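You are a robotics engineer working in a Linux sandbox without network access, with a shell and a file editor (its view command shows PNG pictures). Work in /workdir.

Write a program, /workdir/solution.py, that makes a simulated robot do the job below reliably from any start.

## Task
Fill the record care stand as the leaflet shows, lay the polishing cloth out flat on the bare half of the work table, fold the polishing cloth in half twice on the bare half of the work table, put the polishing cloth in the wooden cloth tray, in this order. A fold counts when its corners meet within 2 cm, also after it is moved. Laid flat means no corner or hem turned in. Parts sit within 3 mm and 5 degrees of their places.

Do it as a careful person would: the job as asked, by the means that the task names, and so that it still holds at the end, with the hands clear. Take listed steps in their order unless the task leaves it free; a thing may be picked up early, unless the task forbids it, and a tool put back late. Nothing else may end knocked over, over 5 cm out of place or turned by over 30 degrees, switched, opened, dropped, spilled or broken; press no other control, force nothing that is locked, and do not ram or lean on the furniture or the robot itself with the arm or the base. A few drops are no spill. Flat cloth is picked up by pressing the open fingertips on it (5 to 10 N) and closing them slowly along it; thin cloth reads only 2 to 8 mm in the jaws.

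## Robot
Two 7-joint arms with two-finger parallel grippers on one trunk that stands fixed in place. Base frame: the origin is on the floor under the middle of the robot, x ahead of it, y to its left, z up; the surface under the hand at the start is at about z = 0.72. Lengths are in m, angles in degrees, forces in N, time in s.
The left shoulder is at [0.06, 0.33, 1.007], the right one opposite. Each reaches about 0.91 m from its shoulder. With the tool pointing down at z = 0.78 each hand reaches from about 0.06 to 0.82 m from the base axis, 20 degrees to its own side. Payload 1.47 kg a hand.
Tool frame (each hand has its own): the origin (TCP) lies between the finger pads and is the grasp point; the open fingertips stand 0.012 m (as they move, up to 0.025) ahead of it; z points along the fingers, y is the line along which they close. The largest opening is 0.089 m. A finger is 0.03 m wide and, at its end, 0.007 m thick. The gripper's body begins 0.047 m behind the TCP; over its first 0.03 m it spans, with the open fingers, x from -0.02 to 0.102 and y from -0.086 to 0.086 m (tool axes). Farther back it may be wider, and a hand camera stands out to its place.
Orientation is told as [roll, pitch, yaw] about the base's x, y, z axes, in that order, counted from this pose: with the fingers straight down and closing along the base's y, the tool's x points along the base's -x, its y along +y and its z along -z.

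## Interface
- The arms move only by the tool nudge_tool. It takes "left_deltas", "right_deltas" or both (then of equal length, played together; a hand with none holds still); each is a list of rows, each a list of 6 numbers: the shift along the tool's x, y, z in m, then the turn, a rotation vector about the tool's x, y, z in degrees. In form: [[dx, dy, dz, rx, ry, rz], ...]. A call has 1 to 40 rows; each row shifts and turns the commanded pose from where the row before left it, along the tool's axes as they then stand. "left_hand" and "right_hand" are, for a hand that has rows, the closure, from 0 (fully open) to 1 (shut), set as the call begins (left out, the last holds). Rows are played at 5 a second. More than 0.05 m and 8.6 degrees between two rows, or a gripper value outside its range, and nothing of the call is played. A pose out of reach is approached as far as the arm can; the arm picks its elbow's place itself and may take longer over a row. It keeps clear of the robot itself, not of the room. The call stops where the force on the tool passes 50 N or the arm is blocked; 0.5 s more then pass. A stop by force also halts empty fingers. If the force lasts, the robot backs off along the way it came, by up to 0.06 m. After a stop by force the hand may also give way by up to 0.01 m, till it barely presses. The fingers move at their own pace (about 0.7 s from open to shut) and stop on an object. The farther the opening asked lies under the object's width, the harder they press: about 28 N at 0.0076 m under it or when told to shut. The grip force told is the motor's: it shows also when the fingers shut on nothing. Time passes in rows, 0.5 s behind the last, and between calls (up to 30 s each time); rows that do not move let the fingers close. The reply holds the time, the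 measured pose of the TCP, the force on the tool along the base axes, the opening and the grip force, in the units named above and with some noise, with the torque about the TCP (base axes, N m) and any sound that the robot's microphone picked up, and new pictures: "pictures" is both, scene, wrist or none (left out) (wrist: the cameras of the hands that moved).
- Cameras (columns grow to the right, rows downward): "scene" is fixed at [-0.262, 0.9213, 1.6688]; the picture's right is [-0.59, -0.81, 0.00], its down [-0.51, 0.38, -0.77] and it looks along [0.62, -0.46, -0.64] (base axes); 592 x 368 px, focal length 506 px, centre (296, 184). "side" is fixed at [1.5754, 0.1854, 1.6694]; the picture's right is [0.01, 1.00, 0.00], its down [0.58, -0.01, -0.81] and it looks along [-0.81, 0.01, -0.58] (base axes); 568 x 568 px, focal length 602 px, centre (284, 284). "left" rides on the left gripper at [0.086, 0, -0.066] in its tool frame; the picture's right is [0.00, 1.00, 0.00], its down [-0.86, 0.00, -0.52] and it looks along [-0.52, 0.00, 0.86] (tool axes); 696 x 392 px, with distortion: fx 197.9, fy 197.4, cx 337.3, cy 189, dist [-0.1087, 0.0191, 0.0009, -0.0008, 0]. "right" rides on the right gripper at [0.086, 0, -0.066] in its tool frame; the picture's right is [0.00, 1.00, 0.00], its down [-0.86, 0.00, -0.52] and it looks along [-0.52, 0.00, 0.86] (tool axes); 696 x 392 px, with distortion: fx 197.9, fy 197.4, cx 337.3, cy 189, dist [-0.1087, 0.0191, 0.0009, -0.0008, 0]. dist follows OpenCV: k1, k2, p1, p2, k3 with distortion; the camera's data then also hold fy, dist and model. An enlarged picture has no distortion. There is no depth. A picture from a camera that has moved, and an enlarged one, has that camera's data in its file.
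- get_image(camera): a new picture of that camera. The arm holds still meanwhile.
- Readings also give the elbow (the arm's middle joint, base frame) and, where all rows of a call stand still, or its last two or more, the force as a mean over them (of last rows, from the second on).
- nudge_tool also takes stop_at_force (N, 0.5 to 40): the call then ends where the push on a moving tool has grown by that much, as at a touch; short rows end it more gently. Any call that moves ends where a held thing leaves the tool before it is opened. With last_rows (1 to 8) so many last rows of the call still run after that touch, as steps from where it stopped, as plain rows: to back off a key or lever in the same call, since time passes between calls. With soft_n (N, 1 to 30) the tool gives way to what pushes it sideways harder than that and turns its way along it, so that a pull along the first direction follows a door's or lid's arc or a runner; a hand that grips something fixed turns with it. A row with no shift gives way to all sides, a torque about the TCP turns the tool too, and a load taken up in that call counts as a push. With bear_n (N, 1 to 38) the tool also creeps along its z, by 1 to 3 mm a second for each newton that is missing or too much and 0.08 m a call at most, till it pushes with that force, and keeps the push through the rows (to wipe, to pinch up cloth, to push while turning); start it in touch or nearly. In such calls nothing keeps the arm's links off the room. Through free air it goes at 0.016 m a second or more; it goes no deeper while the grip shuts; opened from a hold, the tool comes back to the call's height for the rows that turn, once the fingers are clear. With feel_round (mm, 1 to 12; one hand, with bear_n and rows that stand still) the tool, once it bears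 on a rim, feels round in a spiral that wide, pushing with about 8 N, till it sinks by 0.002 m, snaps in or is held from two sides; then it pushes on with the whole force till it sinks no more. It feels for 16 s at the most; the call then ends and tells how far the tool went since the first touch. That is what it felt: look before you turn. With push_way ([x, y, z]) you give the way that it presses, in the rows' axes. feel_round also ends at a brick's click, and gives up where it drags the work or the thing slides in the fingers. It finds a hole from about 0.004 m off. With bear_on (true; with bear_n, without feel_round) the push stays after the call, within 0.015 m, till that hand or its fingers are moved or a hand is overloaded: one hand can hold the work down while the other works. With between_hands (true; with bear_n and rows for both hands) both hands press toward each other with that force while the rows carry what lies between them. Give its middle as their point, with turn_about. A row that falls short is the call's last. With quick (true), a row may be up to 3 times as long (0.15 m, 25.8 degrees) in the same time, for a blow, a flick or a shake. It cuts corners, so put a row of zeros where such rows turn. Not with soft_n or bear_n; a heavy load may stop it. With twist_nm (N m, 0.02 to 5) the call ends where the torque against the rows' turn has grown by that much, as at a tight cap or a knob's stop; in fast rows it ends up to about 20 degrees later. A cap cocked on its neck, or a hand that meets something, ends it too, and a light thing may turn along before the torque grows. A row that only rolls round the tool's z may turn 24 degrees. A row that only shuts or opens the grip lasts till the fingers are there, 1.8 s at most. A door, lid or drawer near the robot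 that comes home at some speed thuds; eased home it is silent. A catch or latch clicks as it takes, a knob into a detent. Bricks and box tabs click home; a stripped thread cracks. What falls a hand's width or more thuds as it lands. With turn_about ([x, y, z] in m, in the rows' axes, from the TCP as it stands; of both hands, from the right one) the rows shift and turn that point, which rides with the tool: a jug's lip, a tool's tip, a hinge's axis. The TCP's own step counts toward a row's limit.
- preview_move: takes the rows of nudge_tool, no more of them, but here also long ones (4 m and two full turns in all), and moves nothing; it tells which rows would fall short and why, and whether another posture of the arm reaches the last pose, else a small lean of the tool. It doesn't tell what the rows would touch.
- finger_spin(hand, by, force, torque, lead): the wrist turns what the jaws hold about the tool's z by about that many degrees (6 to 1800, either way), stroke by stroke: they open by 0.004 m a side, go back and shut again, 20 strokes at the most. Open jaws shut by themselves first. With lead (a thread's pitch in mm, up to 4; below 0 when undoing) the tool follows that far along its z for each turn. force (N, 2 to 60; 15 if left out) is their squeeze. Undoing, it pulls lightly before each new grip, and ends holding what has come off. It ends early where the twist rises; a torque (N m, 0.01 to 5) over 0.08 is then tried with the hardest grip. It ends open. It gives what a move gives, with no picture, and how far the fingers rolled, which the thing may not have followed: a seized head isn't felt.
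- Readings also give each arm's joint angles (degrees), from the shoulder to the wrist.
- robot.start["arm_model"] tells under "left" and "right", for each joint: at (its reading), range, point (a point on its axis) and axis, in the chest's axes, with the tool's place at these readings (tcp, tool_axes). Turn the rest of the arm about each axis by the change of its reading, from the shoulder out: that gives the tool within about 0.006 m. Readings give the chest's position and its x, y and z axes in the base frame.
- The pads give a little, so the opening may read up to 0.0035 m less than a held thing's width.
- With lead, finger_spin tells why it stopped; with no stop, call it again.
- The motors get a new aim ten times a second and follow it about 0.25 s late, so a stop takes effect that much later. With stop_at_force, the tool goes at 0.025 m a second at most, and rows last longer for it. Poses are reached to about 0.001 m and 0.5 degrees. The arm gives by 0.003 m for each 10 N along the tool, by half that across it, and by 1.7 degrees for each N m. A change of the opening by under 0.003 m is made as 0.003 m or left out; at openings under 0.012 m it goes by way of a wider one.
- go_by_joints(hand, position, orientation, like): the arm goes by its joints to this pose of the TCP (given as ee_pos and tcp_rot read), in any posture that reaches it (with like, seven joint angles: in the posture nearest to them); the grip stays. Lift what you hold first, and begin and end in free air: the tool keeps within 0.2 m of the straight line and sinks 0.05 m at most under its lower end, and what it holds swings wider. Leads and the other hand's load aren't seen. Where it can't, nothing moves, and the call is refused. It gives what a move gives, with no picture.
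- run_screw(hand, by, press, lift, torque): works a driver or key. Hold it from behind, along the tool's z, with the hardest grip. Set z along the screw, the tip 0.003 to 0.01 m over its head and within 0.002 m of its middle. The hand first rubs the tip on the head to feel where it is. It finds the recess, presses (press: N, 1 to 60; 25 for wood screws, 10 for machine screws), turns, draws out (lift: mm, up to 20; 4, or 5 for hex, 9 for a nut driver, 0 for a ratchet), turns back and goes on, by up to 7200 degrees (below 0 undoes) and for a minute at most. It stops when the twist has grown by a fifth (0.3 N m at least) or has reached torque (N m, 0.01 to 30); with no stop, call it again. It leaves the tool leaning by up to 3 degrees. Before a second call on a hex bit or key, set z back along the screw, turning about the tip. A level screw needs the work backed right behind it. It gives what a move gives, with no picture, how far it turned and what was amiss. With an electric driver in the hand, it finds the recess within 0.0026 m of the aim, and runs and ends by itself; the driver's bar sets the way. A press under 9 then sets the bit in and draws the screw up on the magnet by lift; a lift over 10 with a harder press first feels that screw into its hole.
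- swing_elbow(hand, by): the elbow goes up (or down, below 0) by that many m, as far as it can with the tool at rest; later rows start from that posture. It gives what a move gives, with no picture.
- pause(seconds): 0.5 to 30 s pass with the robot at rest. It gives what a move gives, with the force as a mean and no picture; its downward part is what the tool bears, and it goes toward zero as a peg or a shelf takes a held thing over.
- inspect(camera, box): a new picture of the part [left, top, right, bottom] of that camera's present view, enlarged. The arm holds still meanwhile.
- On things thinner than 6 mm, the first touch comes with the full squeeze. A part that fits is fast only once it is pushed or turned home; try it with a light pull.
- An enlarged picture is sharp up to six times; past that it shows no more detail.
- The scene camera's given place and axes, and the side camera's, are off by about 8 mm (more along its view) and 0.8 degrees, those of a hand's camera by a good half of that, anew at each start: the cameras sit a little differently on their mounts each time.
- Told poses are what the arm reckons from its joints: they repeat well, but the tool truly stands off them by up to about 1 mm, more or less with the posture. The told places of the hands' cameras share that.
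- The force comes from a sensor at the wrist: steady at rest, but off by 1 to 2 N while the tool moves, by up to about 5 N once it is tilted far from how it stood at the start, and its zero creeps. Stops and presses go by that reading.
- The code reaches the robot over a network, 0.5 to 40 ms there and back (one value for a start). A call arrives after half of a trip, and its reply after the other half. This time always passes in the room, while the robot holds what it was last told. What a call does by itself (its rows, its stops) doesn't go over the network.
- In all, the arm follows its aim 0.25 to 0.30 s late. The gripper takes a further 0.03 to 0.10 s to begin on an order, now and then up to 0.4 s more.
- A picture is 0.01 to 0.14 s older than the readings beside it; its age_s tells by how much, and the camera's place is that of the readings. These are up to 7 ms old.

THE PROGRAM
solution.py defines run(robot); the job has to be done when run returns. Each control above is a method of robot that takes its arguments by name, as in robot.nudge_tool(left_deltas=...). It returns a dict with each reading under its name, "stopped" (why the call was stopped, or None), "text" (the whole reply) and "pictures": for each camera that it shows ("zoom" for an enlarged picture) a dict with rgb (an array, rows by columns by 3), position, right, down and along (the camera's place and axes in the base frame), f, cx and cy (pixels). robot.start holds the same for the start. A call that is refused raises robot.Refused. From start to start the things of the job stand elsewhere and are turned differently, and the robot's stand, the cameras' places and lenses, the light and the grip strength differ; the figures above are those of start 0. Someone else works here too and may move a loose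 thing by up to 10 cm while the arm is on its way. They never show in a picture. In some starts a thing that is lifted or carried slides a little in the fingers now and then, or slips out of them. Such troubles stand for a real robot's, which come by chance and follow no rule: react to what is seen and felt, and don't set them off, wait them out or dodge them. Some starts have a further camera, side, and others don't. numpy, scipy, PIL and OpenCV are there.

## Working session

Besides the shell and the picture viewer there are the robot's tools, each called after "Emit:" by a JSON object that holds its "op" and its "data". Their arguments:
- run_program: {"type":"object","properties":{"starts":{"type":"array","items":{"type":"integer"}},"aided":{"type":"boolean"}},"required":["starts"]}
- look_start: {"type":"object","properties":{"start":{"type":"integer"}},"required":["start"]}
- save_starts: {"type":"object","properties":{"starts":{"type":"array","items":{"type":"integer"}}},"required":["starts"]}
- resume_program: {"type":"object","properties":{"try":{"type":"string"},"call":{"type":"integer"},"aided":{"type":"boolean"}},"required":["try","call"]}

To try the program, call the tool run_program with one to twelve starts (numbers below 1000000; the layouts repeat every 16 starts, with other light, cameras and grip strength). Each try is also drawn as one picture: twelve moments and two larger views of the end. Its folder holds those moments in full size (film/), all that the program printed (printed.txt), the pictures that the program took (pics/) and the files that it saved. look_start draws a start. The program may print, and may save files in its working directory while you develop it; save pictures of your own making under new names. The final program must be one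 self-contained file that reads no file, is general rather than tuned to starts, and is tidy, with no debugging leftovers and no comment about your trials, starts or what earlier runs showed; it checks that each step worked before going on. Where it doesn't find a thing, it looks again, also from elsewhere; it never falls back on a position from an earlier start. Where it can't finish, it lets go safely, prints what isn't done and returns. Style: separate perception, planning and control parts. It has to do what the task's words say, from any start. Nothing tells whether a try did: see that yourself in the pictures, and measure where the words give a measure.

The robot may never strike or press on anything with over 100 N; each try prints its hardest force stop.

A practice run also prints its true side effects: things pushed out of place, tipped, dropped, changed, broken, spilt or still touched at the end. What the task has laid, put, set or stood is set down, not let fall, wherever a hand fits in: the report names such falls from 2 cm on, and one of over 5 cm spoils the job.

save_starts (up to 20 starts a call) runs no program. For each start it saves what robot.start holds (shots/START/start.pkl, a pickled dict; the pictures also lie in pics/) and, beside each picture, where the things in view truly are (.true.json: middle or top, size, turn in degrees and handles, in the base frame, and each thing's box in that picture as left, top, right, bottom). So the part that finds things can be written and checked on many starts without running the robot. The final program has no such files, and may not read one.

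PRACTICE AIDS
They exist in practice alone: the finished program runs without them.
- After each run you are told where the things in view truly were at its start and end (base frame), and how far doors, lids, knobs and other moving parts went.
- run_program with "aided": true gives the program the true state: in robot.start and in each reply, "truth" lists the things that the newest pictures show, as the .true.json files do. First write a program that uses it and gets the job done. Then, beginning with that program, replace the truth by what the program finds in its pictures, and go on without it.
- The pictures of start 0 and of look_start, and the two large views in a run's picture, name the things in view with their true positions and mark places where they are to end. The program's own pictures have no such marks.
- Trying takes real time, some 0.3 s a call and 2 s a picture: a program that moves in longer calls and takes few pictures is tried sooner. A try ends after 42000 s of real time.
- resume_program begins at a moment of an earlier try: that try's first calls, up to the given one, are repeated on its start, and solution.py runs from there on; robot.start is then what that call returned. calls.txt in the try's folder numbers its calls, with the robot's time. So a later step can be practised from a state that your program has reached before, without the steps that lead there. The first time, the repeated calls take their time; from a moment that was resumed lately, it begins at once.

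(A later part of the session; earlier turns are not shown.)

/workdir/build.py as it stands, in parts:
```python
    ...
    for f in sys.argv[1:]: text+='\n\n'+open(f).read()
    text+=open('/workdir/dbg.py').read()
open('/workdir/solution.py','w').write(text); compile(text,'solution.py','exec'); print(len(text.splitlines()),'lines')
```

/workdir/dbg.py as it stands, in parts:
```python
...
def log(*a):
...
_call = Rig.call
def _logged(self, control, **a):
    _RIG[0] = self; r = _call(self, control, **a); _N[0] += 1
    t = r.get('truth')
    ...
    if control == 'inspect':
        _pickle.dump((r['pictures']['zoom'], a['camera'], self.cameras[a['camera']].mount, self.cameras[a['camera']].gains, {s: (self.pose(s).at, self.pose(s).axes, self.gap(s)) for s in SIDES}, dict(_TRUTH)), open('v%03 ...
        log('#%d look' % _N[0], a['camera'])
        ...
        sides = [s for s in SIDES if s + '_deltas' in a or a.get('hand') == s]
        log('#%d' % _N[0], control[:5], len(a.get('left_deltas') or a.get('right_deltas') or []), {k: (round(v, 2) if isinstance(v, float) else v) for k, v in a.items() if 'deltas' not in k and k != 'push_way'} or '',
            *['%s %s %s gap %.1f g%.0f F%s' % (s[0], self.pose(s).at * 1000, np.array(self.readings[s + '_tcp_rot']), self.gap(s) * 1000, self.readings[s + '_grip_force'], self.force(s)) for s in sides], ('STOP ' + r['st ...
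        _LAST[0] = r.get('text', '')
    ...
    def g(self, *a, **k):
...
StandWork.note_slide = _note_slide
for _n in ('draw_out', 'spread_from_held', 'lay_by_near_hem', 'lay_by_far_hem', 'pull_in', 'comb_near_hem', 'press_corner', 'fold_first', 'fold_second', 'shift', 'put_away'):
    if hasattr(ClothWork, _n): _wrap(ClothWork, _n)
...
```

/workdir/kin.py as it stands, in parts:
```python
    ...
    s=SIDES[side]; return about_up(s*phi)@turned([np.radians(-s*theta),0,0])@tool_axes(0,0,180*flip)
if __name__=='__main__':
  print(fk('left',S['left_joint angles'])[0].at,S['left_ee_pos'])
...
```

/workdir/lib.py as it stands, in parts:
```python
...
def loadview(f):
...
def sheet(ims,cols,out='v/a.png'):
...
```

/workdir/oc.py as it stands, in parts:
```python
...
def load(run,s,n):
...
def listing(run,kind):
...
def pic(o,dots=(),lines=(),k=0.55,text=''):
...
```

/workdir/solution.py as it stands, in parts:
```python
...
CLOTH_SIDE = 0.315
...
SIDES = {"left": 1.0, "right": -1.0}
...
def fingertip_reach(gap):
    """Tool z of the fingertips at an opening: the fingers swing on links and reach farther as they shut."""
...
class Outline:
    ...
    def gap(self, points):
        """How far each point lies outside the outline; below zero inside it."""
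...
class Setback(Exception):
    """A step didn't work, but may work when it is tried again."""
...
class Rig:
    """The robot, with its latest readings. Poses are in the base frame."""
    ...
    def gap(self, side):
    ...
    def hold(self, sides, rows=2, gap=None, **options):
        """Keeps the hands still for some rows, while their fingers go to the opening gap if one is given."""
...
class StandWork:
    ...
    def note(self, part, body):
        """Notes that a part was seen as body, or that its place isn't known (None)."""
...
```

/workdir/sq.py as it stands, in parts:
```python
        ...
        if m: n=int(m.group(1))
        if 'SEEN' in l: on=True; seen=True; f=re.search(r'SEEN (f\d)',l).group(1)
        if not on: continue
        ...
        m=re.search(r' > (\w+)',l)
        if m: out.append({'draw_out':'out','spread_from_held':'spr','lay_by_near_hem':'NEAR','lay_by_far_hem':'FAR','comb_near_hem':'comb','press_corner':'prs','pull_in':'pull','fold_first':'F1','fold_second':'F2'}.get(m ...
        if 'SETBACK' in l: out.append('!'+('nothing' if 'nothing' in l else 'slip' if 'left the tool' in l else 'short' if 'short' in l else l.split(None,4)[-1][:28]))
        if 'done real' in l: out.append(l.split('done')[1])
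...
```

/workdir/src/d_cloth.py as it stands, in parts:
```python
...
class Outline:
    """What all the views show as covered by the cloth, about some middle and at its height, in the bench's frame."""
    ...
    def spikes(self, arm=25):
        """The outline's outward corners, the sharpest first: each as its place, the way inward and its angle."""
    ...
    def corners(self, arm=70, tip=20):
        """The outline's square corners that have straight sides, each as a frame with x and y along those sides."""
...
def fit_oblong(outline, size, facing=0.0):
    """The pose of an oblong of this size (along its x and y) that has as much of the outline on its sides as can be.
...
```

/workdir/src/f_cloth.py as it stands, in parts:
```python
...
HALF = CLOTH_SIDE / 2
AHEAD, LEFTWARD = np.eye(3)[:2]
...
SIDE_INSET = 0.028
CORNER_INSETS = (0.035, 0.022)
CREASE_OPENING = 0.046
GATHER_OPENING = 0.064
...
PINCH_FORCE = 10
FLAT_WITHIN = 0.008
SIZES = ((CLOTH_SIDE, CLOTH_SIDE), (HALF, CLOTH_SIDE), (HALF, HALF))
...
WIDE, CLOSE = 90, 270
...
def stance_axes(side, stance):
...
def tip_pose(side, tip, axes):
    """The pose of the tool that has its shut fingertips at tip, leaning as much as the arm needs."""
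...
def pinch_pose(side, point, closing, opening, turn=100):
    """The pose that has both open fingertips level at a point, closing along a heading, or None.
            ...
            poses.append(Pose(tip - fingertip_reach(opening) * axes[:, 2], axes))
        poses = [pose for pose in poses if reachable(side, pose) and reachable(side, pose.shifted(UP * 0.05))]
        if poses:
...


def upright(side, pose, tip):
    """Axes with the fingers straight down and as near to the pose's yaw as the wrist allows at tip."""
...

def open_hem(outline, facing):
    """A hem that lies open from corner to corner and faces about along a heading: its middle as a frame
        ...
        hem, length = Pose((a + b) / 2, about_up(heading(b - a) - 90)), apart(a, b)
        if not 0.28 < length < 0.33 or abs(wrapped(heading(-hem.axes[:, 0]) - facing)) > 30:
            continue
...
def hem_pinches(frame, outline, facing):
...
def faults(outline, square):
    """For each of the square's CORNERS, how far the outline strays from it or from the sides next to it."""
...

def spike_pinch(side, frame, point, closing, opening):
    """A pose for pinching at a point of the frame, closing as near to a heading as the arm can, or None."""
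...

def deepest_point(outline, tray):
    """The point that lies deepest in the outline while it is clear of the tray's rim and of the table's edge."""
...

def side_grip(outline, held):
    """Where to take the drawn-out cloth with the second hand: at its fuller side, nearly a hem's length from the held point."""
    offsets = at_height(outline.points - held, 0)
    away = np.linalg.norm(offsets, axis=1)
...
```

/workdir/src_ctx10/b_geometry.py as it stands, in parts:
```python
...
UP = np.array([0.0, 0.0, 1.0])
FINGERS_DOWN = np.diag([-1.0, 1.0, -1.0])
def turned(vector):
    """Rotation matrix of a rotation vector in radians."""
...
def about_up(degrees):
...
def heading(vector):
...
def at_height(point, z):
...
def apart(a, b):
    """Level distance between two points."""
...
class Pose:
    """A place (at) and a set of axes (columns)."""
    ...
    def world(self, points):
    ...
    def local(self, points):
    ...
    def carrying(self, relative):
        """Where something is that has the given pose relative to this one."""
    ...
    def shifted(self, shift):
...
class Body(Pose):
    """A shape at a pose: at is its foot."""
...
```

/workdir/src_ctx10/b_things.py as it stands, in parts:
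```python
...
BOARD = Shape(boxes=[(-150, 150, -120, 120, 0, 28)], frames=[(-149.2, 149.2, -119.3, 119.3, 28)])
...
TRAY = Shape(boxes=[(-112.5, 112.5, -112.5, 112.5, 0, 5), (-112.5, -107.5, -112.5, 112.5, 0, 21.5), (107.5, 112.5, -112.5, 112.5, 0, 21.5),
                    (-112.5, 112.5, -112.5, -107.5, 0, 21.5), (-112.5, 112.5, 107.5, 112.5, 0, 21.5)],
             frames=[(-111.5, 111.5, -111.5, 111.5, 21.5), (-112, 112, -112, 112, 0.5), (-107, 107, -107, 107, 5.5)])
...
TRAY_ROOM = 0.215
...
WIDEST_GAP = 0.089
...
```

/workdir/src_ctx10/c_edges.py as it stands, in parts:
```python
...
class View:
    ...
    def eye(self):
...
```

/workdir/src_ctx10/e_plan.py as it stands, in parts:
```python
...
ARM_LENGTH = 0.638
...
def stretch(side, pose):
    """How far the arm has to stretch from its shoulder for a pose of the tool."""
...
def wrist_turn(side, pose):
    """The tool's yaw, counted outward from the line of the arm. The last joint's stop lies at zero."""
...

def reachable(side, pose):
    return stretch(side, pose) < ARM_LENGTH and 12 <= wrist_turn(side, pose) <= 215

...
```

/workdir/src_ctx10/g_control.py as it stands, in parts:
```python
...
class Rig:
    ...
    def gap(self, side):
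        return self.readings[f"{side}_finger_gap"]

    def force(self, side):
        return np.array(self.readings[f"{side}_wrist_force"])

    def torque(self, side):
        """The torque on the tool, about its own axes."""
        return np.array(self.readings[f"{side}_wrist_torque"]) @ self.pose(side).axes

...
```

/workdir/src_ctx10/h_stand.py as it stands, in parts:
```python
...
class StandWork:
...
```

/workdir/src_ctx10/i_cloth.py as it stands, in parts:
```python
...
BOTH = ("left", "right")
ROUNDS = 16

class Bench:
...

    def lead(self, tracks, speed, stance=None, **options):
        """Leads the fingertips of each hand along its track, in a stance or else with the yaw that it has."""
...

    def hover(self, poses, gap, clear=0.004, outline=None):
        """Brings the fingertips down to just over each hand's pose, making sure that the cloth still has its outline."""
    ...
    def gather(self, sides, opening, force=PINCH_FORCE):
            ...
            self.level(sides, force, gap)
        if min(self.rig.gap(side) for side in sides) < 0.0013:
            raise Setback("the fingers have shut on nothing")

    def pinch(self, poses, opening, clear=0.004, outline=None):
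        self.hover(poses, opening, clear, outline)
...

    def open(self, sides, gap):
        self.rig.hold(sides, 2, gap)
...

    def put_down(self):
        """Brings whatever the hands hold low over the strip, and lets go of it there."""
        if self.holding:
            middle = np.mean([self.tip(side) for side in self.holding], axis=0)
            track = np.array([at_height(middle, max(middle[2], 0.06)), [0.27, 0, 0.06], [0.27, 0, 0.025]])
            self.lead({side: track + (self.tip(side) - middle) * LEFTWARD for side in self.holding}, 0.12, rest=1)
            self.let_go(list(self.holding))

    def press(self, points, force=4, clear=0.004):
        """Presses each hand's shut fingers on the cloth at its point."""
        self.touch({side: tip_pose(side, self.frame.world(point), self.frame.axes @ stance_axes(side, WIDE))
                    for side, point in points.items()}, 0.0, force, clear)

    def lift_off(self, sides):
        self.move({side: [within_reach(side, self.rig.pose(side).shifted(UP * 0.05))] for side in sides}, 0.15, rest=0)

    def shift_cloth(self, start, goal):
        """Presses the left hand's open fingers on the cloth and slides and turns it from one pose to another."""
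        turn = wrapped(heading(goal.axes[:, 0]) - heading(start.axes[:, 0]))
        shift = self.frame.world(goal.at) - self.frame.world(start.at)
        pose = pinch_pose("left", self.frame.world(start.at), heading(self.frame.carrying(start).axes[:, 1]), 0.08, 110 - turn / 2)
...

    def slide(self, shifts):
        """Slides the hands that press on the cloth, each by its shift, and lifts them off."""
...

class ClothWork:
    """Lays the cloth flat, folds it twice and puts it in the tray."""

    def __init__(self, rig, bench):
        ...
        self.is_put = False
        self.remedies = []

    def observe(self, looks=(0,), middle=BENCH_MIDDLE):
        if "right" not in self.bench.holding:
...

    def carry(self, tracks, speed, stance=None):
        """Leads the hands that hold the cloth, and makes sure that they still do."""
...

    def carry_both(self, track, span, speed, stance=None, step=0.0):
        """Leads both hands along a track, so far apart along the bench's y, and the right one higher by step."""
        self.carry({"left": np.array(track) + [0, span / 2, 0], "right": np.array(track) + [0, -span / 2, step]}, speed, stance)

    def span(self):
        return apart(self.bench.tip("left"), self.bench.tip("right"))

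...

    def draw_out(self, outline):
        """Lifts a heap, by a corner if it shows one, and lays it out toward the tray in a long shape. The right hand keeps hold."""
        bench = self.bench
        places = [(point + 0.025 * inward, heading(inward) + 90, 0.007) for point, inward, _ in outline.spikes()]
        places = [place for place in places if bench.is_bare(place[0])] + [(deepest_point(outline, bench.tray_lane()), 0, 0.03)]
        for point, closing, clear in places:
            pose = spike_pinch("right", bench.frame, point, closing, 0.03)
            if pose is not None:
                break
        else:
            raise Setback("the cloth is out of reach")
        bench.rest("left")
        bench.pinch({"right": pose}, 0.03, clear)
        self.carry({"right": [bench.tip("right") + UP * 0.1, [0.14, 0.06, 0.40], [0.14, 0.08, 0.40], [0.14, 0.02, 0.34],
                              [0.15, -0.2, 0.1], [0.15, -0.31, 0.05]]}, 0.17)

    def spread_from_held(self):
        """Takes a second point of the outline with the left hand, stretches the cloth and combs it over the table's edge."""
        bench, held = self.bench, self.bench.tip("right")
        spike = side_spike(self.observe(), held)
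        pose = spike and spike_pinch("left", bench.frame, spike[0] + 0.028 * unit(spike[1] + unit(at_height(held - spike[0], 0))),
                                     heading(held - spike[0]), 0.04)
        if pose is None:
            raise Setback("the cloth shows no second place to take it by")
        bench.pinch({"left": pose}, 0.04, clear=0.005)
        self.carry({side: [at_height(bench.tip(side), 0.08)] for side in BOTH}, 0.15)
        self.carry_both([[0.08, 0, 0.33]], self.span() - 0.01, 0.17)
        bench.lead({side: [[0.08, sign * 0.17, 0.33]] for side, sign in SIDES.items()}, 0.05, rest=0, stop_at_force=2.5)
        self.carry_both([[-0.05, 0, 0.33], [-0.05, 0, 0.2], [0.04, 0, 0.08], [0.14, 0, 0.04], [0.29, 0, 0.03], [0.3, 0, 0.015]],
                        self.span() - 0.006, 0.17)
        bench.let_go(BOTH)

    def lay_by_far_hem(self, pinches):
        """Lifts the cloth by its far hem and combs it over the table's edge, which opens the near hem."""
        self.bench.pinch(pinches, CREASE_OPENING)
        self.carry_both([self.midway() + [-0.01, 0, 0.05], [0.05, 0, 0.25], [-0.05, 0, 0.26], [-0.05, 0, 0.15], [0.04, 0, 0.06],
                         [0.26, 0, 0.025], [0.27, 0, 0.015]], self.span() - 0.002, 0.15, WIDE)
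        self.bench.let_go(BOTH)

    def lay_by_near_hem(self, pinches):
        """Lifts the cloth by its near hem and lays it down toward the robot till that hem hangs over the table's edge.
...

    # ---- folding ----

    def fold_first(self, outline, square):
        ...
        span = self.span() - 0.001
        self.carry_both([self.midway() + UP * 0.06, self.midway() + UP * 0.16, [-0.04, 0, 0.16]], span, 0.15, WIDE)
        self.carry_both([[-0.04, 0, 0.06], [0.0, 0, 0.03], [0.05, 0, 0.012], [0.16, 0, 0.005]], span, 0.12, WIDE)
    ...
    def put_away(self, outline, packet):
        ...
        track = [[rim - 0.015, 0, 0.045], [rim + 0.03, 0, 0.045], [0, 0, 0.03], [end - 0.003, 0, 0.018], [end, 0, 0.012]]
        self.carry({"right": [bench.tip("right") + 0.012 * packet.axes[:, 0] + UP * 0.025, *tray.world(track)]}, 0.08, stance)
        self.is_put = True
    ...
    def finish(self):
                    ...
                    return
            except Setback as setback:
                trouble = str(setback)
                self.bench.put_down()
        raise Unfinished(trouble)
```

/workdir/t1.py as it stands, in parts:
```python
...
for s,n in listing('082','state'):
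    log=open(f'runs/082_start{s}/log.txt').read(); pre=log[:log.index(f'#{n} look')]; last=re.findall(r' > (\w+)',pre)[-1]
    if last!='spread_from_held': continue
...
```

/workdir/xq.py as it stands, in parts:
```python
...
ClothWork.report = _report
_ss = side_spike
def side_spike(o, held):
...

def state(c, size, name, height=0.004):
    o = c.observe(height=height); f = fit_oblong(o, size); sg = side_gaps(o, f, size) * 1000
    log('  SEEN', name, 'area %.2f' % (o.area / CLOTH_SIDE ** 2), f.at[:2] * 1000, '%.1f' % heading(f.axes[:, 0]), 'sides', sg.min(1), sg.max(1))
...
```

View /workdir/v/a.png

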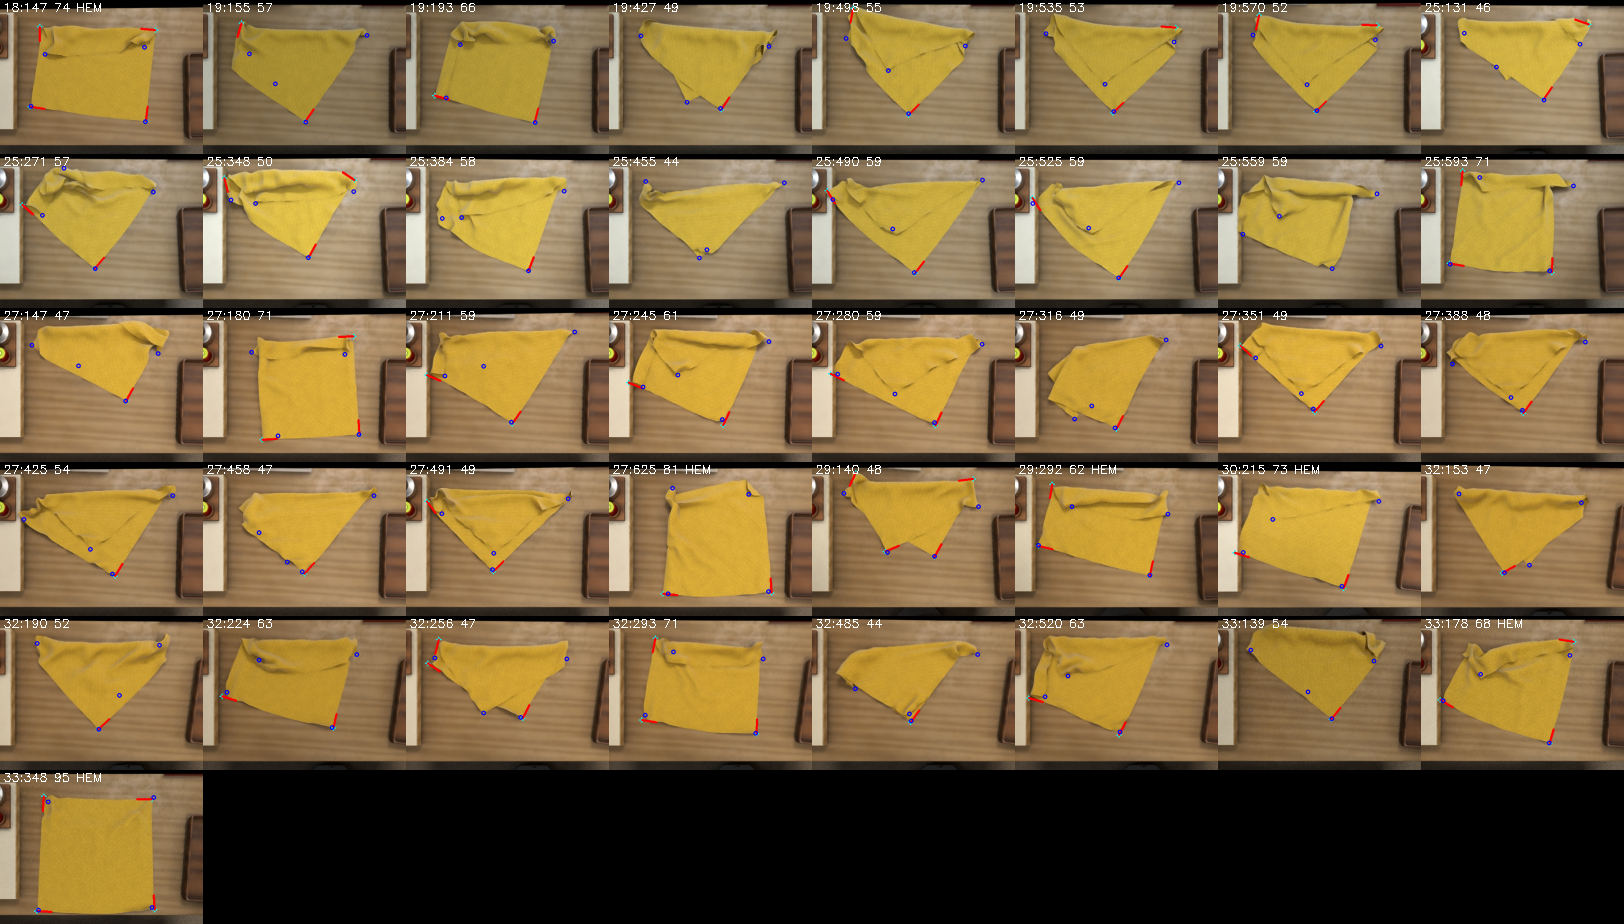

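```bash
cd /workdir && sed -i 's/offsets = at_height(outline.points - held, 0)/offsets = outline.points - at_height(held, 0)/' src/f_cloth.py && cat > t2.py <<'E'
from oc import *
import re
ims=[]; seen=set()
for s,n in listing('082','state'):
    if s in seen: continue
    seen.add(s); log=open(f'runs/082_start{s}/log.txt').read(); pre=log[:log.index('> draw_out')]; ns=[int(x) for x in re.findall(r'#(\d+) look',pre)[-2:]]
    o=load('082',s,n); o2=Outline([loadview(f'runs/082_start{s}/v{k:03d}.pkl')[0] for k in ns],o.frame,BENCH_MIDDLE+UP*.0015); o2.view,o2.true,o2.name=o.view,o.true,o.name
    m=re.search(r"bear_n': 10\} r \[\s*(\S+)\s+(\S+)",log[len(pre):]); p=o.frame.local([float(m.group(1))/1e3,float(m.group(2))/1e3,.72])
    print(s,[((p[:2]*1000).round().tolist(),round(a)) for p,d,a in o2.spikes()[:3]], (p[:2]*1000).round())
    im=pic(o2,[p],[(c.at,c.world([.04,0,0])) for c in o2.corners()],1.0); ims.append(im[70:260,130:332])
for s,n in listing('082','kite')[::3][:24]:
    o=load('082',s,n); g=side_grip(o,np.array([.15,-.31,.05]))
    ims.append(pic(o,[g.at],[(g.world([-.023,0,0]),g.world([.023,0,0]))],0.75)[40:230,130:332])
print(len(ims)); sheet(ims,8)
E
time python t2.py
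```

```text
18 [([81.0, 70.0], 53), ([168.0, 106.0], 70), ([266.0, -17.0], 87)] [98. 53.]
19 [([79.0, 77.0], 60), ([167.0, 115.0], 68), ([265.0, -9.0], 85)] [96. 63.]
25 [([80.0, 53.0], 56), ([169.0, 90.0], 79), ([265.0, -34.0], 91)] [99. 37.]
27 [([81.0, 52.0], 60), ([169.0, 87.0], 82), ([267.0, -35.0], 92)] [100.  35.]
29 [([80.0, 60.0], 58), ([169.0, 97.0], 76), ([266.0, -26.0], 90)] [99. 42.]
30 [([80.0, 54.0], 60), ([166.0, 89.0], 74), ([134.0, 83.0], 87)] [98. 37.]
32 [([171.0, 114.0], 70), ([266.0, -12.0], 87), ([265.0, 92.0], 112)] [242.   6.]
33 [([80.0, 63.0], 63), ([166.0, 99.0], 67), ([265.0, -24.0], 91)] [100.  48.]
30
real	0m3.866s
user	0m3.910s
sys	0m0.284s
```

View /workdir/v/a.png

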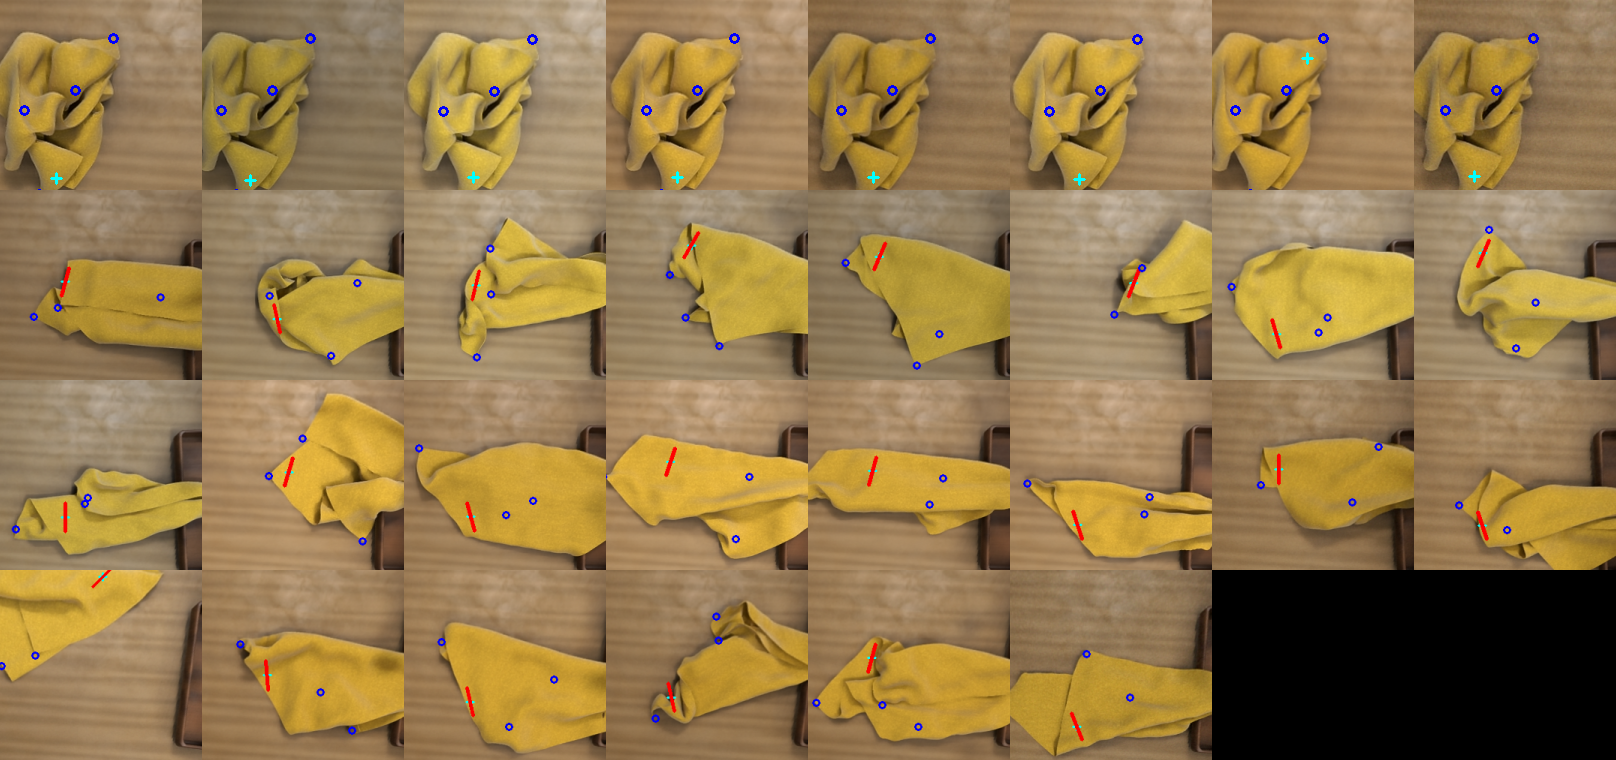

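```bash
cd /workdir && python - <<'E'
def sub(t,a,b):
    assert t.count(a)==1,(t.count(a),a); return t.replace(a,b)
def cut(t,a,b,new):
    i=t.index(a); j=t.index(b,i) if b else len(t); return t[:i]+new+t[j:]

p='src/e_plan.py'; t=open(p).read()
t=sub(t,'''def reachable(side, pose):
    return stretch(side, pose) < ARM_LENGTH and 12 <= wrist_turn(side, pose) <= 215''','''def reachable(side, pose, most_turn=215):
    return stretch(side, pose) < ARM_LENGTH and 12 <= wrist_turn(side, pose) <= most_turn''')
open(p,'w').write(t)

p='src/f_cloth.py'; t=open(p).read()
t=sub(t,"CORNER_INSETS = (0.035, 0.022)\n","")
t=sub(t,"FLAT_WITHIN = 0.008","FLAT_WITHIN = 0.0105")
t=sub(t,"if reachable(side, pose) and reachable(side, pose.shifted(UP * 0.05))]","if all(reachable(side, pose.shifted(UP * rise), 260) for rise in (0, 0.05))]")
t=sub(t,'''def upright(side, pose, tip):''','''def press_pose(side, frame, point):
    """The pose that has the shut fingertips at a point of the frame, leaning about its y so that their whole width bears."""
    for lean in range(41):
        axes = turned(LEFTWARD * -np.radians(lean)) @ stance_axes(side, WIDE)
        pose = frame.carrying(Pose(point + UP * 0.007 * np.sin(np.radians(lean)) - fingertip_reach(0.0) * axes[:, 2], axes))
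        if stretch(side, pose) < ARM_LENGTH - 0.008:
            break
    return pose


def upright(side, pose, tip):''')
t=sub(t,"def open_hem(outline, facing):","def open_hem(outline, facing, shortest=0.28):")
t=sub(t,"if not 0.28 < length < 0.33","if not shortest < length < 0.33")
t=cut(t,"def spike_pinch","def deepest_point",'''def grip_pose(side, grip, opening, turn=100):
    """A pose for pinching at a grip, closing as nearly along its x as the arm can, or None."""
    for swerve in (0, 15, -15, 30, -30, 45, -45, 60, -60, 75, -75, 90):
        pose = pinch_pose(side, grip.at, heading(grip.axes[:, 0]) + swerve, opening, turn)
        if pose is not None:
            return pose
    return None


''')
t=cut(t,"def side_grip",None,'''def corner_grip(corner):
    """The grip by a corner: its x points inward from the hem that runs along the corner's x."""
    return corner.carrying(Pose([0.022, 0.035, 0], about_up(90)))


def first_grips(outline, tray):
    """Grips for drawing the cloth out, each with the fingers' opening: by a square corner, by a tip, or anywhere."""
    corners = sorted(outline.corners(), key=lambda corner: corner.at[0])
    return ([(corner_grip(corner), CREASE_OPENING) for corner in corners[:2]]
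            + [(Pose(point + 0.025 * inward, about_up(heading(inward) + 90)), 0.03) for point, inward, _ in outline.spikes()[:2]]
            + [(Pose(deepest_point(outline, tray)), CREASE_OPENING)])


def side_grip(outline, held):
    """A grip at the fuller side of the drawn-out cloth, nearly a hem's length from the held point, or None."""
    held = at_height(held, 0)
    length = heading(max(outline.points - held, key=np.linalg.norm))
    pads = [[x * (CREASE_OPENING / 2 + 0.004), 0, 0] for x in (-1, 0, 1)]
    for distance in np.arange(0.275, 0.15, -0.015):
        for aside in np.outer(np.arange(40, -1, -1), (1, -1)).ravel():
            grip = Pose(held, about_up(length + aside - 90)).carrying(Pose(LEFTWARD * distance))
            if outline.gap(grip.world(pads)).max() < -0.01 and grip.at[0] > 0.04:
                return grip
    return None


def next_grip(outline, held):
    """The grip by the corner that hung lowest, which is one next to the held corner, or None."""
    corners = [corner for corner in outline.corners() if 0.16 < apart(corner.at, held) < 0.335 and 0.004 < corner.at[0] < held[0] - 0.08]
    return corner_grip(min(corners, key=lambda corner: corner.at[0])) if corners else None
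''')
open(p,'w').write(t)

p='src/i_cloth.py'; t=open(p).read()
t=cut(t,"    def lead(self","    def hover(",'''    def lead(self, tracks, speed, stances=(), **options):
        """Leads the fingertips of each hand along its track, in its stance or else with the yaw that it has."""
        def axes(side, point):
            return self.frame.axes @ stance_axes(side, stances[side]) if side in stances else upright(side, self.rig.pose(side), point)

        return self.rig.move({side: [tip_pose(side, point, axes(side, point)) for point in self.frame.world(track)]
                              for side, track in tracks.items()}, speed, **options)

    def carry(self, tracks, speed, stances=(), **options):
        """Leads hands that hold the cloth, and makes sure that they still do."""
        stopped = self.lead(tracks, speed, stances, **options)
        if stopped:
            raise Setback(stopped)
        self.check_hold()

    def check_hold(self):
        if any(self.rig.gap(side) < 0.0011 for side in self.holding):
            raise Setback("the fingers don't hold the cloth")

''')
t=sub(t,'''        if min(self.rig.gap(side) for side in sides) < 0.0013:
            raise Setback("the fingers have shut on nothing")
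''','''        self.check_hold()
''')
t=cut(t,"    def pinch(self","    def open(",'''    def pinch(self, poses, opening, clear=0.004, outline=None, force=PINCH_FORCE):
        """Pinches the cloth up at each hand's pose and lifts it a little."""
        self.hover(poses, opening, clear, outline)
        self.gather(list(poses), opening, force)
        self.move({side: [self.rig.pose(side).shifted(UP * 0.025)] for side in poses}, 0.08, rest=0)
        self.check_hold()

''')
t=cut(t,"    def put_down(self","    def lift_off(",'''    def put_down(self):
        """Lays whatever the hands hold on the strip, and lets go of it there."""
        if self.holding:
            middle = np.mean([self.tip(side) for side in self.holding], axis=0)
            if middle[2] < 0.04 and middle[0] > 0.03 and abs(middle[1]) < 0.2:
                track = np.array([at_height(middle, 0.012)])
            else:
                track = np.array([at_height(middle, max(middle[2], 0.06)), [0.27, 0, 0.06], [0.27, 0, 0.025]])
            self.lead({side: track + at_height(self.tip(side) - middle, 0) for side in self.holding}, 0.12, rest=1)
            self.let_go(list(self.holding))

    def press(self, points):
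        """Presses each hand's shut fingers on the cloth at its point."""
        self.touch({side: press_pose(side, self.frame, np.array(point)) for side, point in points.items()}, 0.0, 4)

    def slide(self, points):
        """Slides each hand that presses on the cloth to its point."""
        self.move({side: [press_pose(side, self.frame, np.array(point))] for side, point in points.items()}, 0.07, rest=1, bear_n=4)

''')
t=cut(t,"    def slide(self, shifts)","\nclass ClothWork","")
t=sub(t,"        self.remedies = []\n","        self.remedies = []\n        self.setbacks = 0\n")
t=cut(t,"    def carry(self, tracks, speed, stance=None):","    def span(self)",'''    def carry_both(self, track, span, speed, stance=None, step=0.0):
        """Leads both hands along a track, so far apart along the bench's y, and the right one higher by step."""
        self.bench.carry({"left": np.array(track) + [0, span / 2, 0], "right": np.array(track) + [0, -span / 2, step]},
                         speed, dict.fromkeys(BOTH, stance) if stance else ())

''')
t=cut(t,"    def draw_out(self","    # ---- folding ----",'''    def draw_out(self, outline):
        """Lifts the cloth, by a corner if it shows one, and lays it out toward the tray in a long shape. The right hand keeps hold."""
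        bench = self.bench
        choices = [(grip_pose("right", bench.frame.carrying(grip), opening), opening, -outline.gap(grip.at)[0])
                   for grip, opening in first_grips(outline, bench.tray_lane()) if bench.is_bare(grip.at)]
        choices = [choice for choice in choices if choice[0] is not None]
        if not choices:
            raise Setback("the cloth is out of reach")
        pose, opening, depth = choices[self.setbacks % len(choices)]
        bench.rest("left")
        bench.pinch({"right": pose}, opening, 0.03 if depth > 0.03 else 0.007)
        bench.carry({"right": [bench.tip("right") + UP * 0.08, [0.14, 0.06, 0.40], [0.14, 0.08, 0.40], [0.14, 0.02, 0.34],
                               [0.15, -0.2, 0.1], [0.15, -0.31, 0.05]]}, 0.17)

    def spread_by(self, grip):
        """Takes a grip with the left hand, stretches the cloth between both hands and combs it over the table's edge.
        The right hand keeps hold."""
        bench, grip = self.bench, self.bench.frame.carrying(grip)
        pose = grip_pose("left", grip, CREASE_OPENING, wrist_turn("left", grip.carrying(Pose(np.zeros(3), stance_axes("left", WIDE)))))
        if pose is None:
            raise Setback("the cloth is out of reach")
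        bench.pinch({"left": pose}, CREASE_OPENING, 0.005, force=7)
        self.peek('second')
        span = self.span() - 0.005
        bench.carry({side: [at_height(bench.tip(side), 0.1), [0.1, sign * span / 2, 0.33]] for side, sign in SIDES.items()},
                    0.17, {"left": WIDE})
        bench.lead({side: [[0.1, sign * 0.17, 0.33]] for side, sign in SIDES.items()}, 0.05, rest=0, stop_at_force=2.5)
        bench.check_hold()
        self.carry_both([[-0.05, 0, 0.33], [-0.05, 0, 0.2], [0.04, 0, 0.08], [0.14, 0, 0.04], [0.29, 0, 0.03], [0.3, 0, 0.015]],
                        self.span() - 0.006, 0.17)
        bench.let_go(["left"])

    def spread(self, outline):
        """Opens the cloth out till its near hem lies open from corner to corner."""
        self.draw_out(self.observe((0, 1), outline.middle))
        outline = self.observe()
        grip = side_grip(outline, self.bench.tip("right"))
        self.note(outline, grip)
        if grip is None:
            raise Setback("the cloth shows no second place to take it by")
        for _ in range(3):
            self.spread_by(grip)
            outline = self.observe()
            grip = None if open_hem(outline, 180, 0.295) else next_grip(outline, self.bench.tip("right"))
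            self.note(outline, grip)
            if grip is None:
                break
        self.bench.let_go(["right"])

    def comb_out(self, pinches):
        """Lifts the cloth by a hem and combs it over the table's edge, which opens the opposite hem."""
        self.bench.pinch(pinches, CREASE_OPENING)
        self.carry_both([at_height(self.midway(), 0.06), [0.1, 0, 0.26], [-0.05, 0, 0.26], [-0.05, 0, 0.15], [0.04, 0, 0.06],
                         [0.27, 0, 0.025], [0.285, 0, 0.015]], self.span() - 0.002, 0.15, WIDE)
        self.bench.let_go(BOTH)

    def lay_by_near_hem(self, pinches):
        """Lifts the cloth by its near hem and lays it down toward the robot till that hem hangs over the table's edge.
        One hand after the other lets go and presses on the far part, and then both draw the hem back over the edge."""
        bench = self.bench
        bench.pinch(pinches, CREASE_OPENING)
        span = self.span() - 0.002
        self.carry_both([self.midway() + [0.01, 0, 0.03], [0.2, 0, 0.2], [0.28, 0, 0.25], [0.315, 0, 0.25]], span, 0.15, WIDE)
        self.carry_both([[0.31, 0, 0.232], [0.27, 0, 0.222], [0.23, 0, 0.207], [0.19, 0, 0.18], [0.08, 0, 0.075], [0.02, 0, 0.05],
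                         [-0.022, 0, 0.046], [-0.02, 0, 0.02], [-0.014, 0, 0.008]], span, 0.12, WIDE)
        for side, sign in SIDES.items():
            bench.let_go([side], 0.03, [-0.012, 0, 0])
            bench.press({side: [0.15, sign * 0.13, 0]})
        bench.slide({side: [0.255, sign * 0.13, 0] for side, sign in SIDES.items()})
        bench.lift_off(BOTH)

    def pull_in(self, outline):
        """Slides cloth that hangs over the table's edge onto the table."""
        start = outline.centre + AHEAD * 0.04
        self.bench.press({"left": start})
        self.bench.slide({"left": [start[0] + np.clip(0.33 - outline.points[:, 0].max(), 0.02, 0.08), 0, 0]})
        self.bench.lift_off(["left"])

    def smooth(self, outline, square):
        """Slides the near hem over the table's edge, which opens what is tucked under there. Then one hand after
        the other goes to a far corner, and both draw these corners apart and pull the cloth back by them."""
        bench, points = self.bench, square.local(outline.points)
        near = points[:, 0].min()
        slid = Pose([-0.055 - near, 0, 0])
        holds = {side: [near + 0.085, sign * 0.13, 0] for side, sign in SIDES.items()}
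        bench.press({side: square.world(hold) for side, hold in holds.items()})
        bench.slide({side: slid.world(hold) for side, hold in holds.items()})
        corners = {side: slid.world(points[(points @ [1, sign, 0]).argmax()] - [0.012, sign * 0.002, 0]) for side, sign in SIDES.items()}
        for side in BOTH:
            bench.press({side: corners[side]})
        self.peek('corners')
        for pull in (0, 0.322 - max(corner[0] for corner in corners.values())):
            bench.slide({side: [corners[side][0] + pull, sign * (HALF + 0.001), 0] for side, sign in SIDES.items()})
        bench.lift_off(BOTH)

    def flatten(self, outline, square):
        """Applies the remedy that the outline calls for, or a more thorough one where that has just been tried."""
        wrong = faults(outline, square)
        near, far = (hem_pinches(self.bench.frame, outline, facing) for facing in (180, 0))
        is_square = outline.area > 0.87 * CLOTH_SIDE ** 2 and abs(heading(square.axes[:, 0])) < 12 and wrong[1:3].max() < 0.026
        done = self.remedies
        if outline.points[:, 0].min() < 0.001 and done[-1:] != ["pull"]:
            done.append("pull")
            self.pull_in(outline)
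        elif is_square and "smooth" not in done[-2:]:
            done.append("smooth")
            self.smooth(outline, square)
        elif near and done.count("near") <= done.count("comb"):
            self.lay_by_near_hem(near)
            done.append("near")
        elif (near or far) and done.count("comb") < 2:
            self.comb_out(far if far and (not near or wrong[[0, 3]].max() > wrong[1:3].max()) else near)
            done.append("comb")
        else:
            done.clear()
            self.spread(outline)

''')
t=sub(t,"self.carry_both([self.midway() + UP * 0.06, self.midway() + UP * 0.16, [-0.04, 0, 0.16]], span, 0.15, WIDE)","self.carry_both([at_height(self.midway(), 0.06), at_height(self.midway(), 0.16), [-0.04, 0, 0.16]], span, 0.15, WIDE)")
t=sub(t,'''self.carry({"right": [bench.tip("right") + 0.012 * packet.axes[:, 0] + UP * 0.025, *tray.world(track)]}, 0.08, stance)''','''bench.carry({"right": [bench.tip("right") + 0.012 * packet.axes[:, 0] + UP * 0.025, *tray.world(track)]}, 0.08, {"right": stance})''')
t=sub(t,'''                    return
            except Setback as setback:
                trouble = str(setback)
''','''                    return
                self.setbacks = 0
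            except Setback as setback:
                trouble = str(setback)
                self.setbacks += 1
''')
t=sub(t,"ROUNDS = 16","ROUNDS = 12")
open(p,'w').write(t)

p='xq.py'; t=open(p).read()
t=cut(t,"_ss = side_spike","\ndef state(",'''def _note(self, o, g):
    h = open_hem(o, 180); log('  NOTE area %.2f' % (o.area / CLOTH_SIDE ** 2), 'hem', h and round(h[1] * 1000), 'grip', g and (g.at[:2] * 1000, round(heading(g.axes[:, 0]))))
    planpic(o.view, o, 'kite', [g.world([[-.023, 0, 0], [.023, 0, 0]])] if g else [])
ClothWork.note = _note
''')
open(p,'w').write(t)
p='dbg.py'; t=open(p).read()
t=sub(t,"'draw_out', 'spread_from_held', 'lay_by_near_hem', 'lay_by_far_hem', 'pull_in', 'comb_near_hem', 'press_corner'","'draw_out', 'spread_by', 'lay_by_near_hem', 'comb_out', 'pull_in', 'smooth'")
open(p,'w').write(t)
p='sq.py'; t=open(p).read()
t=sub(t,"if 'SEEN' in l: on=True","if 'NOTE' in l: seen=True; f='f0'\n    "+"    if 'SEEN' in l: on=True")
t=sub(t,"'spread_from_held':'spr'","'spread_by':'spr'")
t=sub(t,"'nothing' if 'nothing' in l","'nothing' if \"don't hold\" in l")
open(p,'w').write(t)
E
cat > e2.py <<'E'
def run(robot):
    rig = Rig(robot); b = dev_bench(rig, True); c = ClothWork(rig, b)
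    c.finish(); b.rest(*BOTH); log('FINISHED'); tc()
E
python build.py xp.py xq.py e2.py && python -m pyflakes solution.py 2>/dev/null | head; sed -n 1,75p src/b_geometry.py; sed -n '/def smooth/,$p' src/i_cloth.py | head -5
```

```text
2271 lines
# ======================================================================================
# Geometry
# ======================================================================================

UP = np.array([0.0, 0.0, 1.0])
FINGERS_DOWN = np.diag([-1.0, 1.0, -1.0])


def turned(vector):
    """Rotation matrix of a rotation vector in radians."""
    return cv2.Rodrigues(np.asarray(vector, float))[0]


def about_up(degrees):
    return turned(UP * np.radians(degrees))


def tool_axes(roll=0.0, pitch=0.0, yaw=0.0):
    """The tool's axes (columns, base frame) for an orientation as the robot tells it."""
    return Rotation.from_euler("xyz", [roll, pitch, yaw], degrees=True).as_matrix() @ FINGERS_DOWN


def heading(vector):
    return float(np.degrees(np.arctan2(vector[1], vector[0])))


def wrapped(degrees, period=360.0):
    return (degrees + period / 2) % period - period / 2


def unit(vector):
    vector = np.asarray(vector, float)
    return vector / np.maximum(np.linalg.norm(vector, axis=-1, keepdims=True), 1e-12)


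def at_height(point, z):
    return np.array([point[0], point[1], z], float)


def apart(a, b):
    """Level distance between two points."""
    return float(np.hypot(a[0] - b[0], a[1] - b[1]))


def circle(count):
    """So many level unit vectors, evenly spread."""
    angle = np.linspace(0, 2 * np.pi, count, endpoint=False)
    return np.c_[np.cos(angle), np.sin(angle), np.zeros(count)]


def around(point, half, height=0.0):
    """The corners of a level square about a point, and of the same square higher up."""
    return np.array([point + np.array([x, y, z]) for x in (-half, half) for y in (-half, half) for z in (0, height)])


class Shape:
    """A rigid thing in its own frame, with z up from its foot. All sizes are given in mm.

    cylinders (x, y, radius, z0, z1) and boxes (x0, x1, y0, y1, z0, z1) are its bulk. The outlines of the
    cylinders, the circles in rims (x, y, radius, z) and the level rectangles in frames (x0, x1, y0, y1, z)
    are the edges that a camera sees. spots gives, for each of its colours (the main one first), circles
    (x, y, radius, z) of that colour."""

    def __init__(self, cylinders=(), boxes=(), rims=(), frames=(), spots=None):
        self.cylinders = np.array(cylinders, float).reshape(-1, 5) / 1000
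        self.boxes = np.array(boxes, float).reshape(-1, 6) / 1000
        self.rims = np.array(rims, float).reshape(-1, 4) / 1000
        self.frames = np.array(frames, float).reshape(-1, 5) / 1000
        self.spots = {colour: np.vstack([[x, y, z] + radius * circle(12 if radius else 2) for x, y, radius, z in circles]) / 1000
                      for colour, circles in (spots or {}).items()}
        self.height = max([*self.cylinders[:, 4], *self.boxes[:, 5]])

    def edges(self, eye):
        """Points on the edges as seen from eye, and the edges' directions there."""
        points, ways = [], []
    def smooth(self, outline, square):
        """Slides the near hem over the table's edge, which opens what is tucked under there. Then one hand after
        the other goes to a far corner, and both draw these corners apart and pull the cloth back by them."""
        bench, points = self.bench, square.local(outline.points)
        near = points[:, 0].min()
```

```bash
cd /workdir && cat > mock.py <<'E'
# dry run of the cloth moves against a kinematic mock
from oc import *
class Fake:
    def __init__(s):
        s.P={k:Pose(v.at,v.axes) for k,v in RESTING.items()}; s.g={'left':.08,'right':.08}; s.t=0; s.worst={}; s.tag=''; s.start={**s.read(),'pictures':{}}
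    def read(s):
        d={'stopped':None,'time':s.t}
        for k,p in s.P.items():
            d.update({k+'_ee_pos':p.at,k+'_tcp_rot':Rotation.from_matrix(p.axes@FINGERS_DOWN).as_euler('xyz',degrees=True),k+'_finger_gap':max(s.g[k],.0025),k+'_wrist_force':[0,0,20],k+'_wrist_torque':[0,0,0]})
        return d
    def nudge_tool(s,**a):
        n=len(a.get('left_deltas') or a.get('right_deltas')); s.t+=n*.2+.5; assert 1<=n<=40
        for i in range(n):
            for k in s.P:
                if k+'_hand' in a: s.g[k]=(1-a[k+'_hand'])*WIDEST_GAP
                if k+'_deltas' in a:
                    r=np.array(a[k+'_deltas'][i]); assert np.linalg.norm(r[:3])<=.05 and np.linalg.norm(r[3:])<=8.6,(r,s.tag)
                    p=s.P[k]=s.P[k].carrying(Pose(r[:3],turned(np.radians(r[3:])))); w=s.worst.setdefault(s.tag,[0,999,0,0,9])
                    w[:4]=max(w[0],stretch(k,p)),min(w[1],wrist_turn(k,p)),max(w[2],wrist_turn(k,p)),max(w[3],np.degrees(np.arccos(-p.axes[2,2]-1e-9)))
            w[4]=min(w[4],np.linalg.norm(s.P['left'].at-s.P['right'].at))
        return s.read()
def make(edge,y):
    f=Fake(); rig=Rig(f); rig.look=lambda *a:None
    b=Bench(rig,Body(BOARD,[edge+.195,y,.72],np.eye(3))); b.frame=Pose([edge,y-.33,.72]); b.tray=Body(TRAY,b.frame.world([.13,-.36,0]),np.eye(3))
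    c=ClothWork(rig,b); c.report=c.peek=c.note=lambda *a:None; return f,b,c
Outline.disagreement=lambda *a:0
if __name__=='__main__':
    O={k:load('082',*k) for k in [(18,115),(18,131),(19,155),(27,180),(18,147),(18,178),(29,175)]}
    for lay in [(.47,.48),(.47,.38),(.32,.38),(.32,.53)]:
        f,b,c=make(*lay); seq=[]
        def obs(looks=(0,),middle=BENCH_MIDDLE):
            if 'right' not in b.holding: b.rest('right')
            for l in looks: b.view(l,middle)
            return O[seq.pop(0)]
        c.observe=obs; sq=fit_oblong(O[18,178],SIZES[0]); print(lay)
        def go(tag,fn): f.tag=tag; t=f.t; fn(); w=f.worst[tag]; print('  %-8s %3.0fs stretch %.3f turn %3.0f..%3.0f lean %2.0f apart %.3f'%(tag,f.t-t,*w))
        def look(): b.rest('right'); b.view(0,BENCH_MIDDLE)
        seq[:]=[(18,115),(18,131),(19,155),(27,180),(18,147)]; go('spread',lambda:c.spread(O[18,115])); assert not seq; look()
        go('near',lambda:c.lay_by_near_hem(hem_pinches(b.frame,O[18,147],180))); look()
        go('smooth',lambda:c.smooth(O[18,178],sq)); look()
        for e in (180,0):
            h=hem_pinches(b.frame,O[18,178],e)
            if h: go('comb%d'%e,lambda:c.comb_out(h)); look()
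        go('pull',lambda:c.pull_in(O[29,175])); look()
        go('fold1',lambda:c.fold_first(O[18,178],sq)); look()
        go('shift',lambda:c.shift(Pose([.08,0,0]),Pose([HALF+.018,-.04,0],about_up(-90)))); look()
        go('fold2',lambda:c.fold_second(O[18,178],Pose([HALF+.018,-.04,0],about_up(-90)))); look()
        go('away',lambda:c.put_away(O[18,178],b.tray_lane().carrying(Pose([-(TRAY_ROOM+HALF)/2-.04,0,0]))))
E
python mock.py
python - <<'E'
p='/workdir/dbg.py'; t=open(p).read()
if 'STOPFILE' not in t:
    t=t.replace("    _RIG[0] = self; r = _call(","    if __import__('os').path.exists('/workdir/STOPFILE') or __import__('os').path.exists('STOPFILE'): raise RuntimeError('stopped by hand')\n    _RIG[0] = self; r = _call(")
    open(p,'w').write(t)
E
```

```text
(0.47, 0.48)
  spread   132s stretch 0.634 turn  18..215 lean 38 apart 0.181
  near      42s stretch 0.631 turn  20..133 lean 32 apart 0.255
  smooth    27s stretch 0.629 turn  20..129 lean 24 apart 0.260
  comb180   23s stretch 0.625 turn  20..134 lean 18 apart 0.255
  pull      12s stretch 0.593 turn  20..107 lean  3 apart 0.581
  fold1     26s stretch 0.628 turn  20..133 lean  3 apart 0.258
  shift     14s stretch 0.595 turn  20..200 lean  3 apart 0.568
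  fold2     41s stretch 0.630 turn  20..316 lean  3 apart 0.115
  away      20s stretch 0.588 turn  19..207 lean  4 apart 0.584
(0.47, 0.38)
  spread   133s stretch 0.636 turn  26..223 lean 24 apart 0.182
  near      42s stretch 0.631 turn  28..125 lean 22 apart 0.255
  smooth    27s stretch 0.629 turn  28..120 lean 13 apart 0.260
  comb180   23s stretch 0.633 turn  28..125 lean  8 apart 0.255
  pull      12s stretch 0.626 turn  28..116 lean  3 apart 0.495
  fold1     26s stretch 0.627 turn  28..124 lean  3 apart 0.258
  shift     14s stretch 0.628 turn  29..210 lean  3 apart 0.480
  fold2     42s stretch 0.630 turn  29..307 lean  3 apart 0.115
  away      21s stretch 0.621 turn  27..198 lean  4 apart 0.498
(0.32, 0.38)
  spread   132s stretch 0.627 turn  34..233 lean 15 apart 0.182
  near      41s stretch 0.600 turn  36..137 lean  3 apart 0.255
  smooth    26s stretch 0.544 turn  36..131 lean  3 apart 0.260
  comb180   23s stretch 0.528 turn  36..140 lean  3 apart 0.255
  comb0     24s stretch 0.536 turn  36..141 lean  3 apart 0.246
  pull      12s stretch 0.517 turn  36..123 lean  3 apart 0.432
  fold1     25s stretch 0.518 turn  36..139 lean  3 apart 0.258
  shift     14s stretch 0.520 turn  36..219 lean  3 apart 0.424
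  fold2     42s stretch 0.521 turn  36..322 lean  3 apart 0.115
  away      21s stretch 0.514 turn  35..204 lean  4 apart 0.440
(0.32, 0.53)
  spread   131s stretch 0.637 turn  17..220 lean 25 apart 0.182
  near      42s stretch 0.632 turn  19..150 lean  8 apart 0.255
  smooth    27s stretch 0.612 turn  19..144 lean  3 apart 0.260
  comb180   23s stretch 0.604 turn  19..152 lean  3 apart 0.255
  comb0     24s stretch 0.614 turn  19..153 lean  3 apart 0.246
  pull      12s stretch 0.465 turn  19..107 lean  3 apart 0.577
  fold1     26s stretch 0.542 turn  19..151 lean  3 apart 0.258
  shift     14s stretch 0.468 turn  20..201 lean  3 apart 0.570
  fold2     41s stretch 0.556 turn  20..333 lean  3 apart 0.115
  away      20s stretch 0.465 turn  18..220 lean  4 apart 0.584
```

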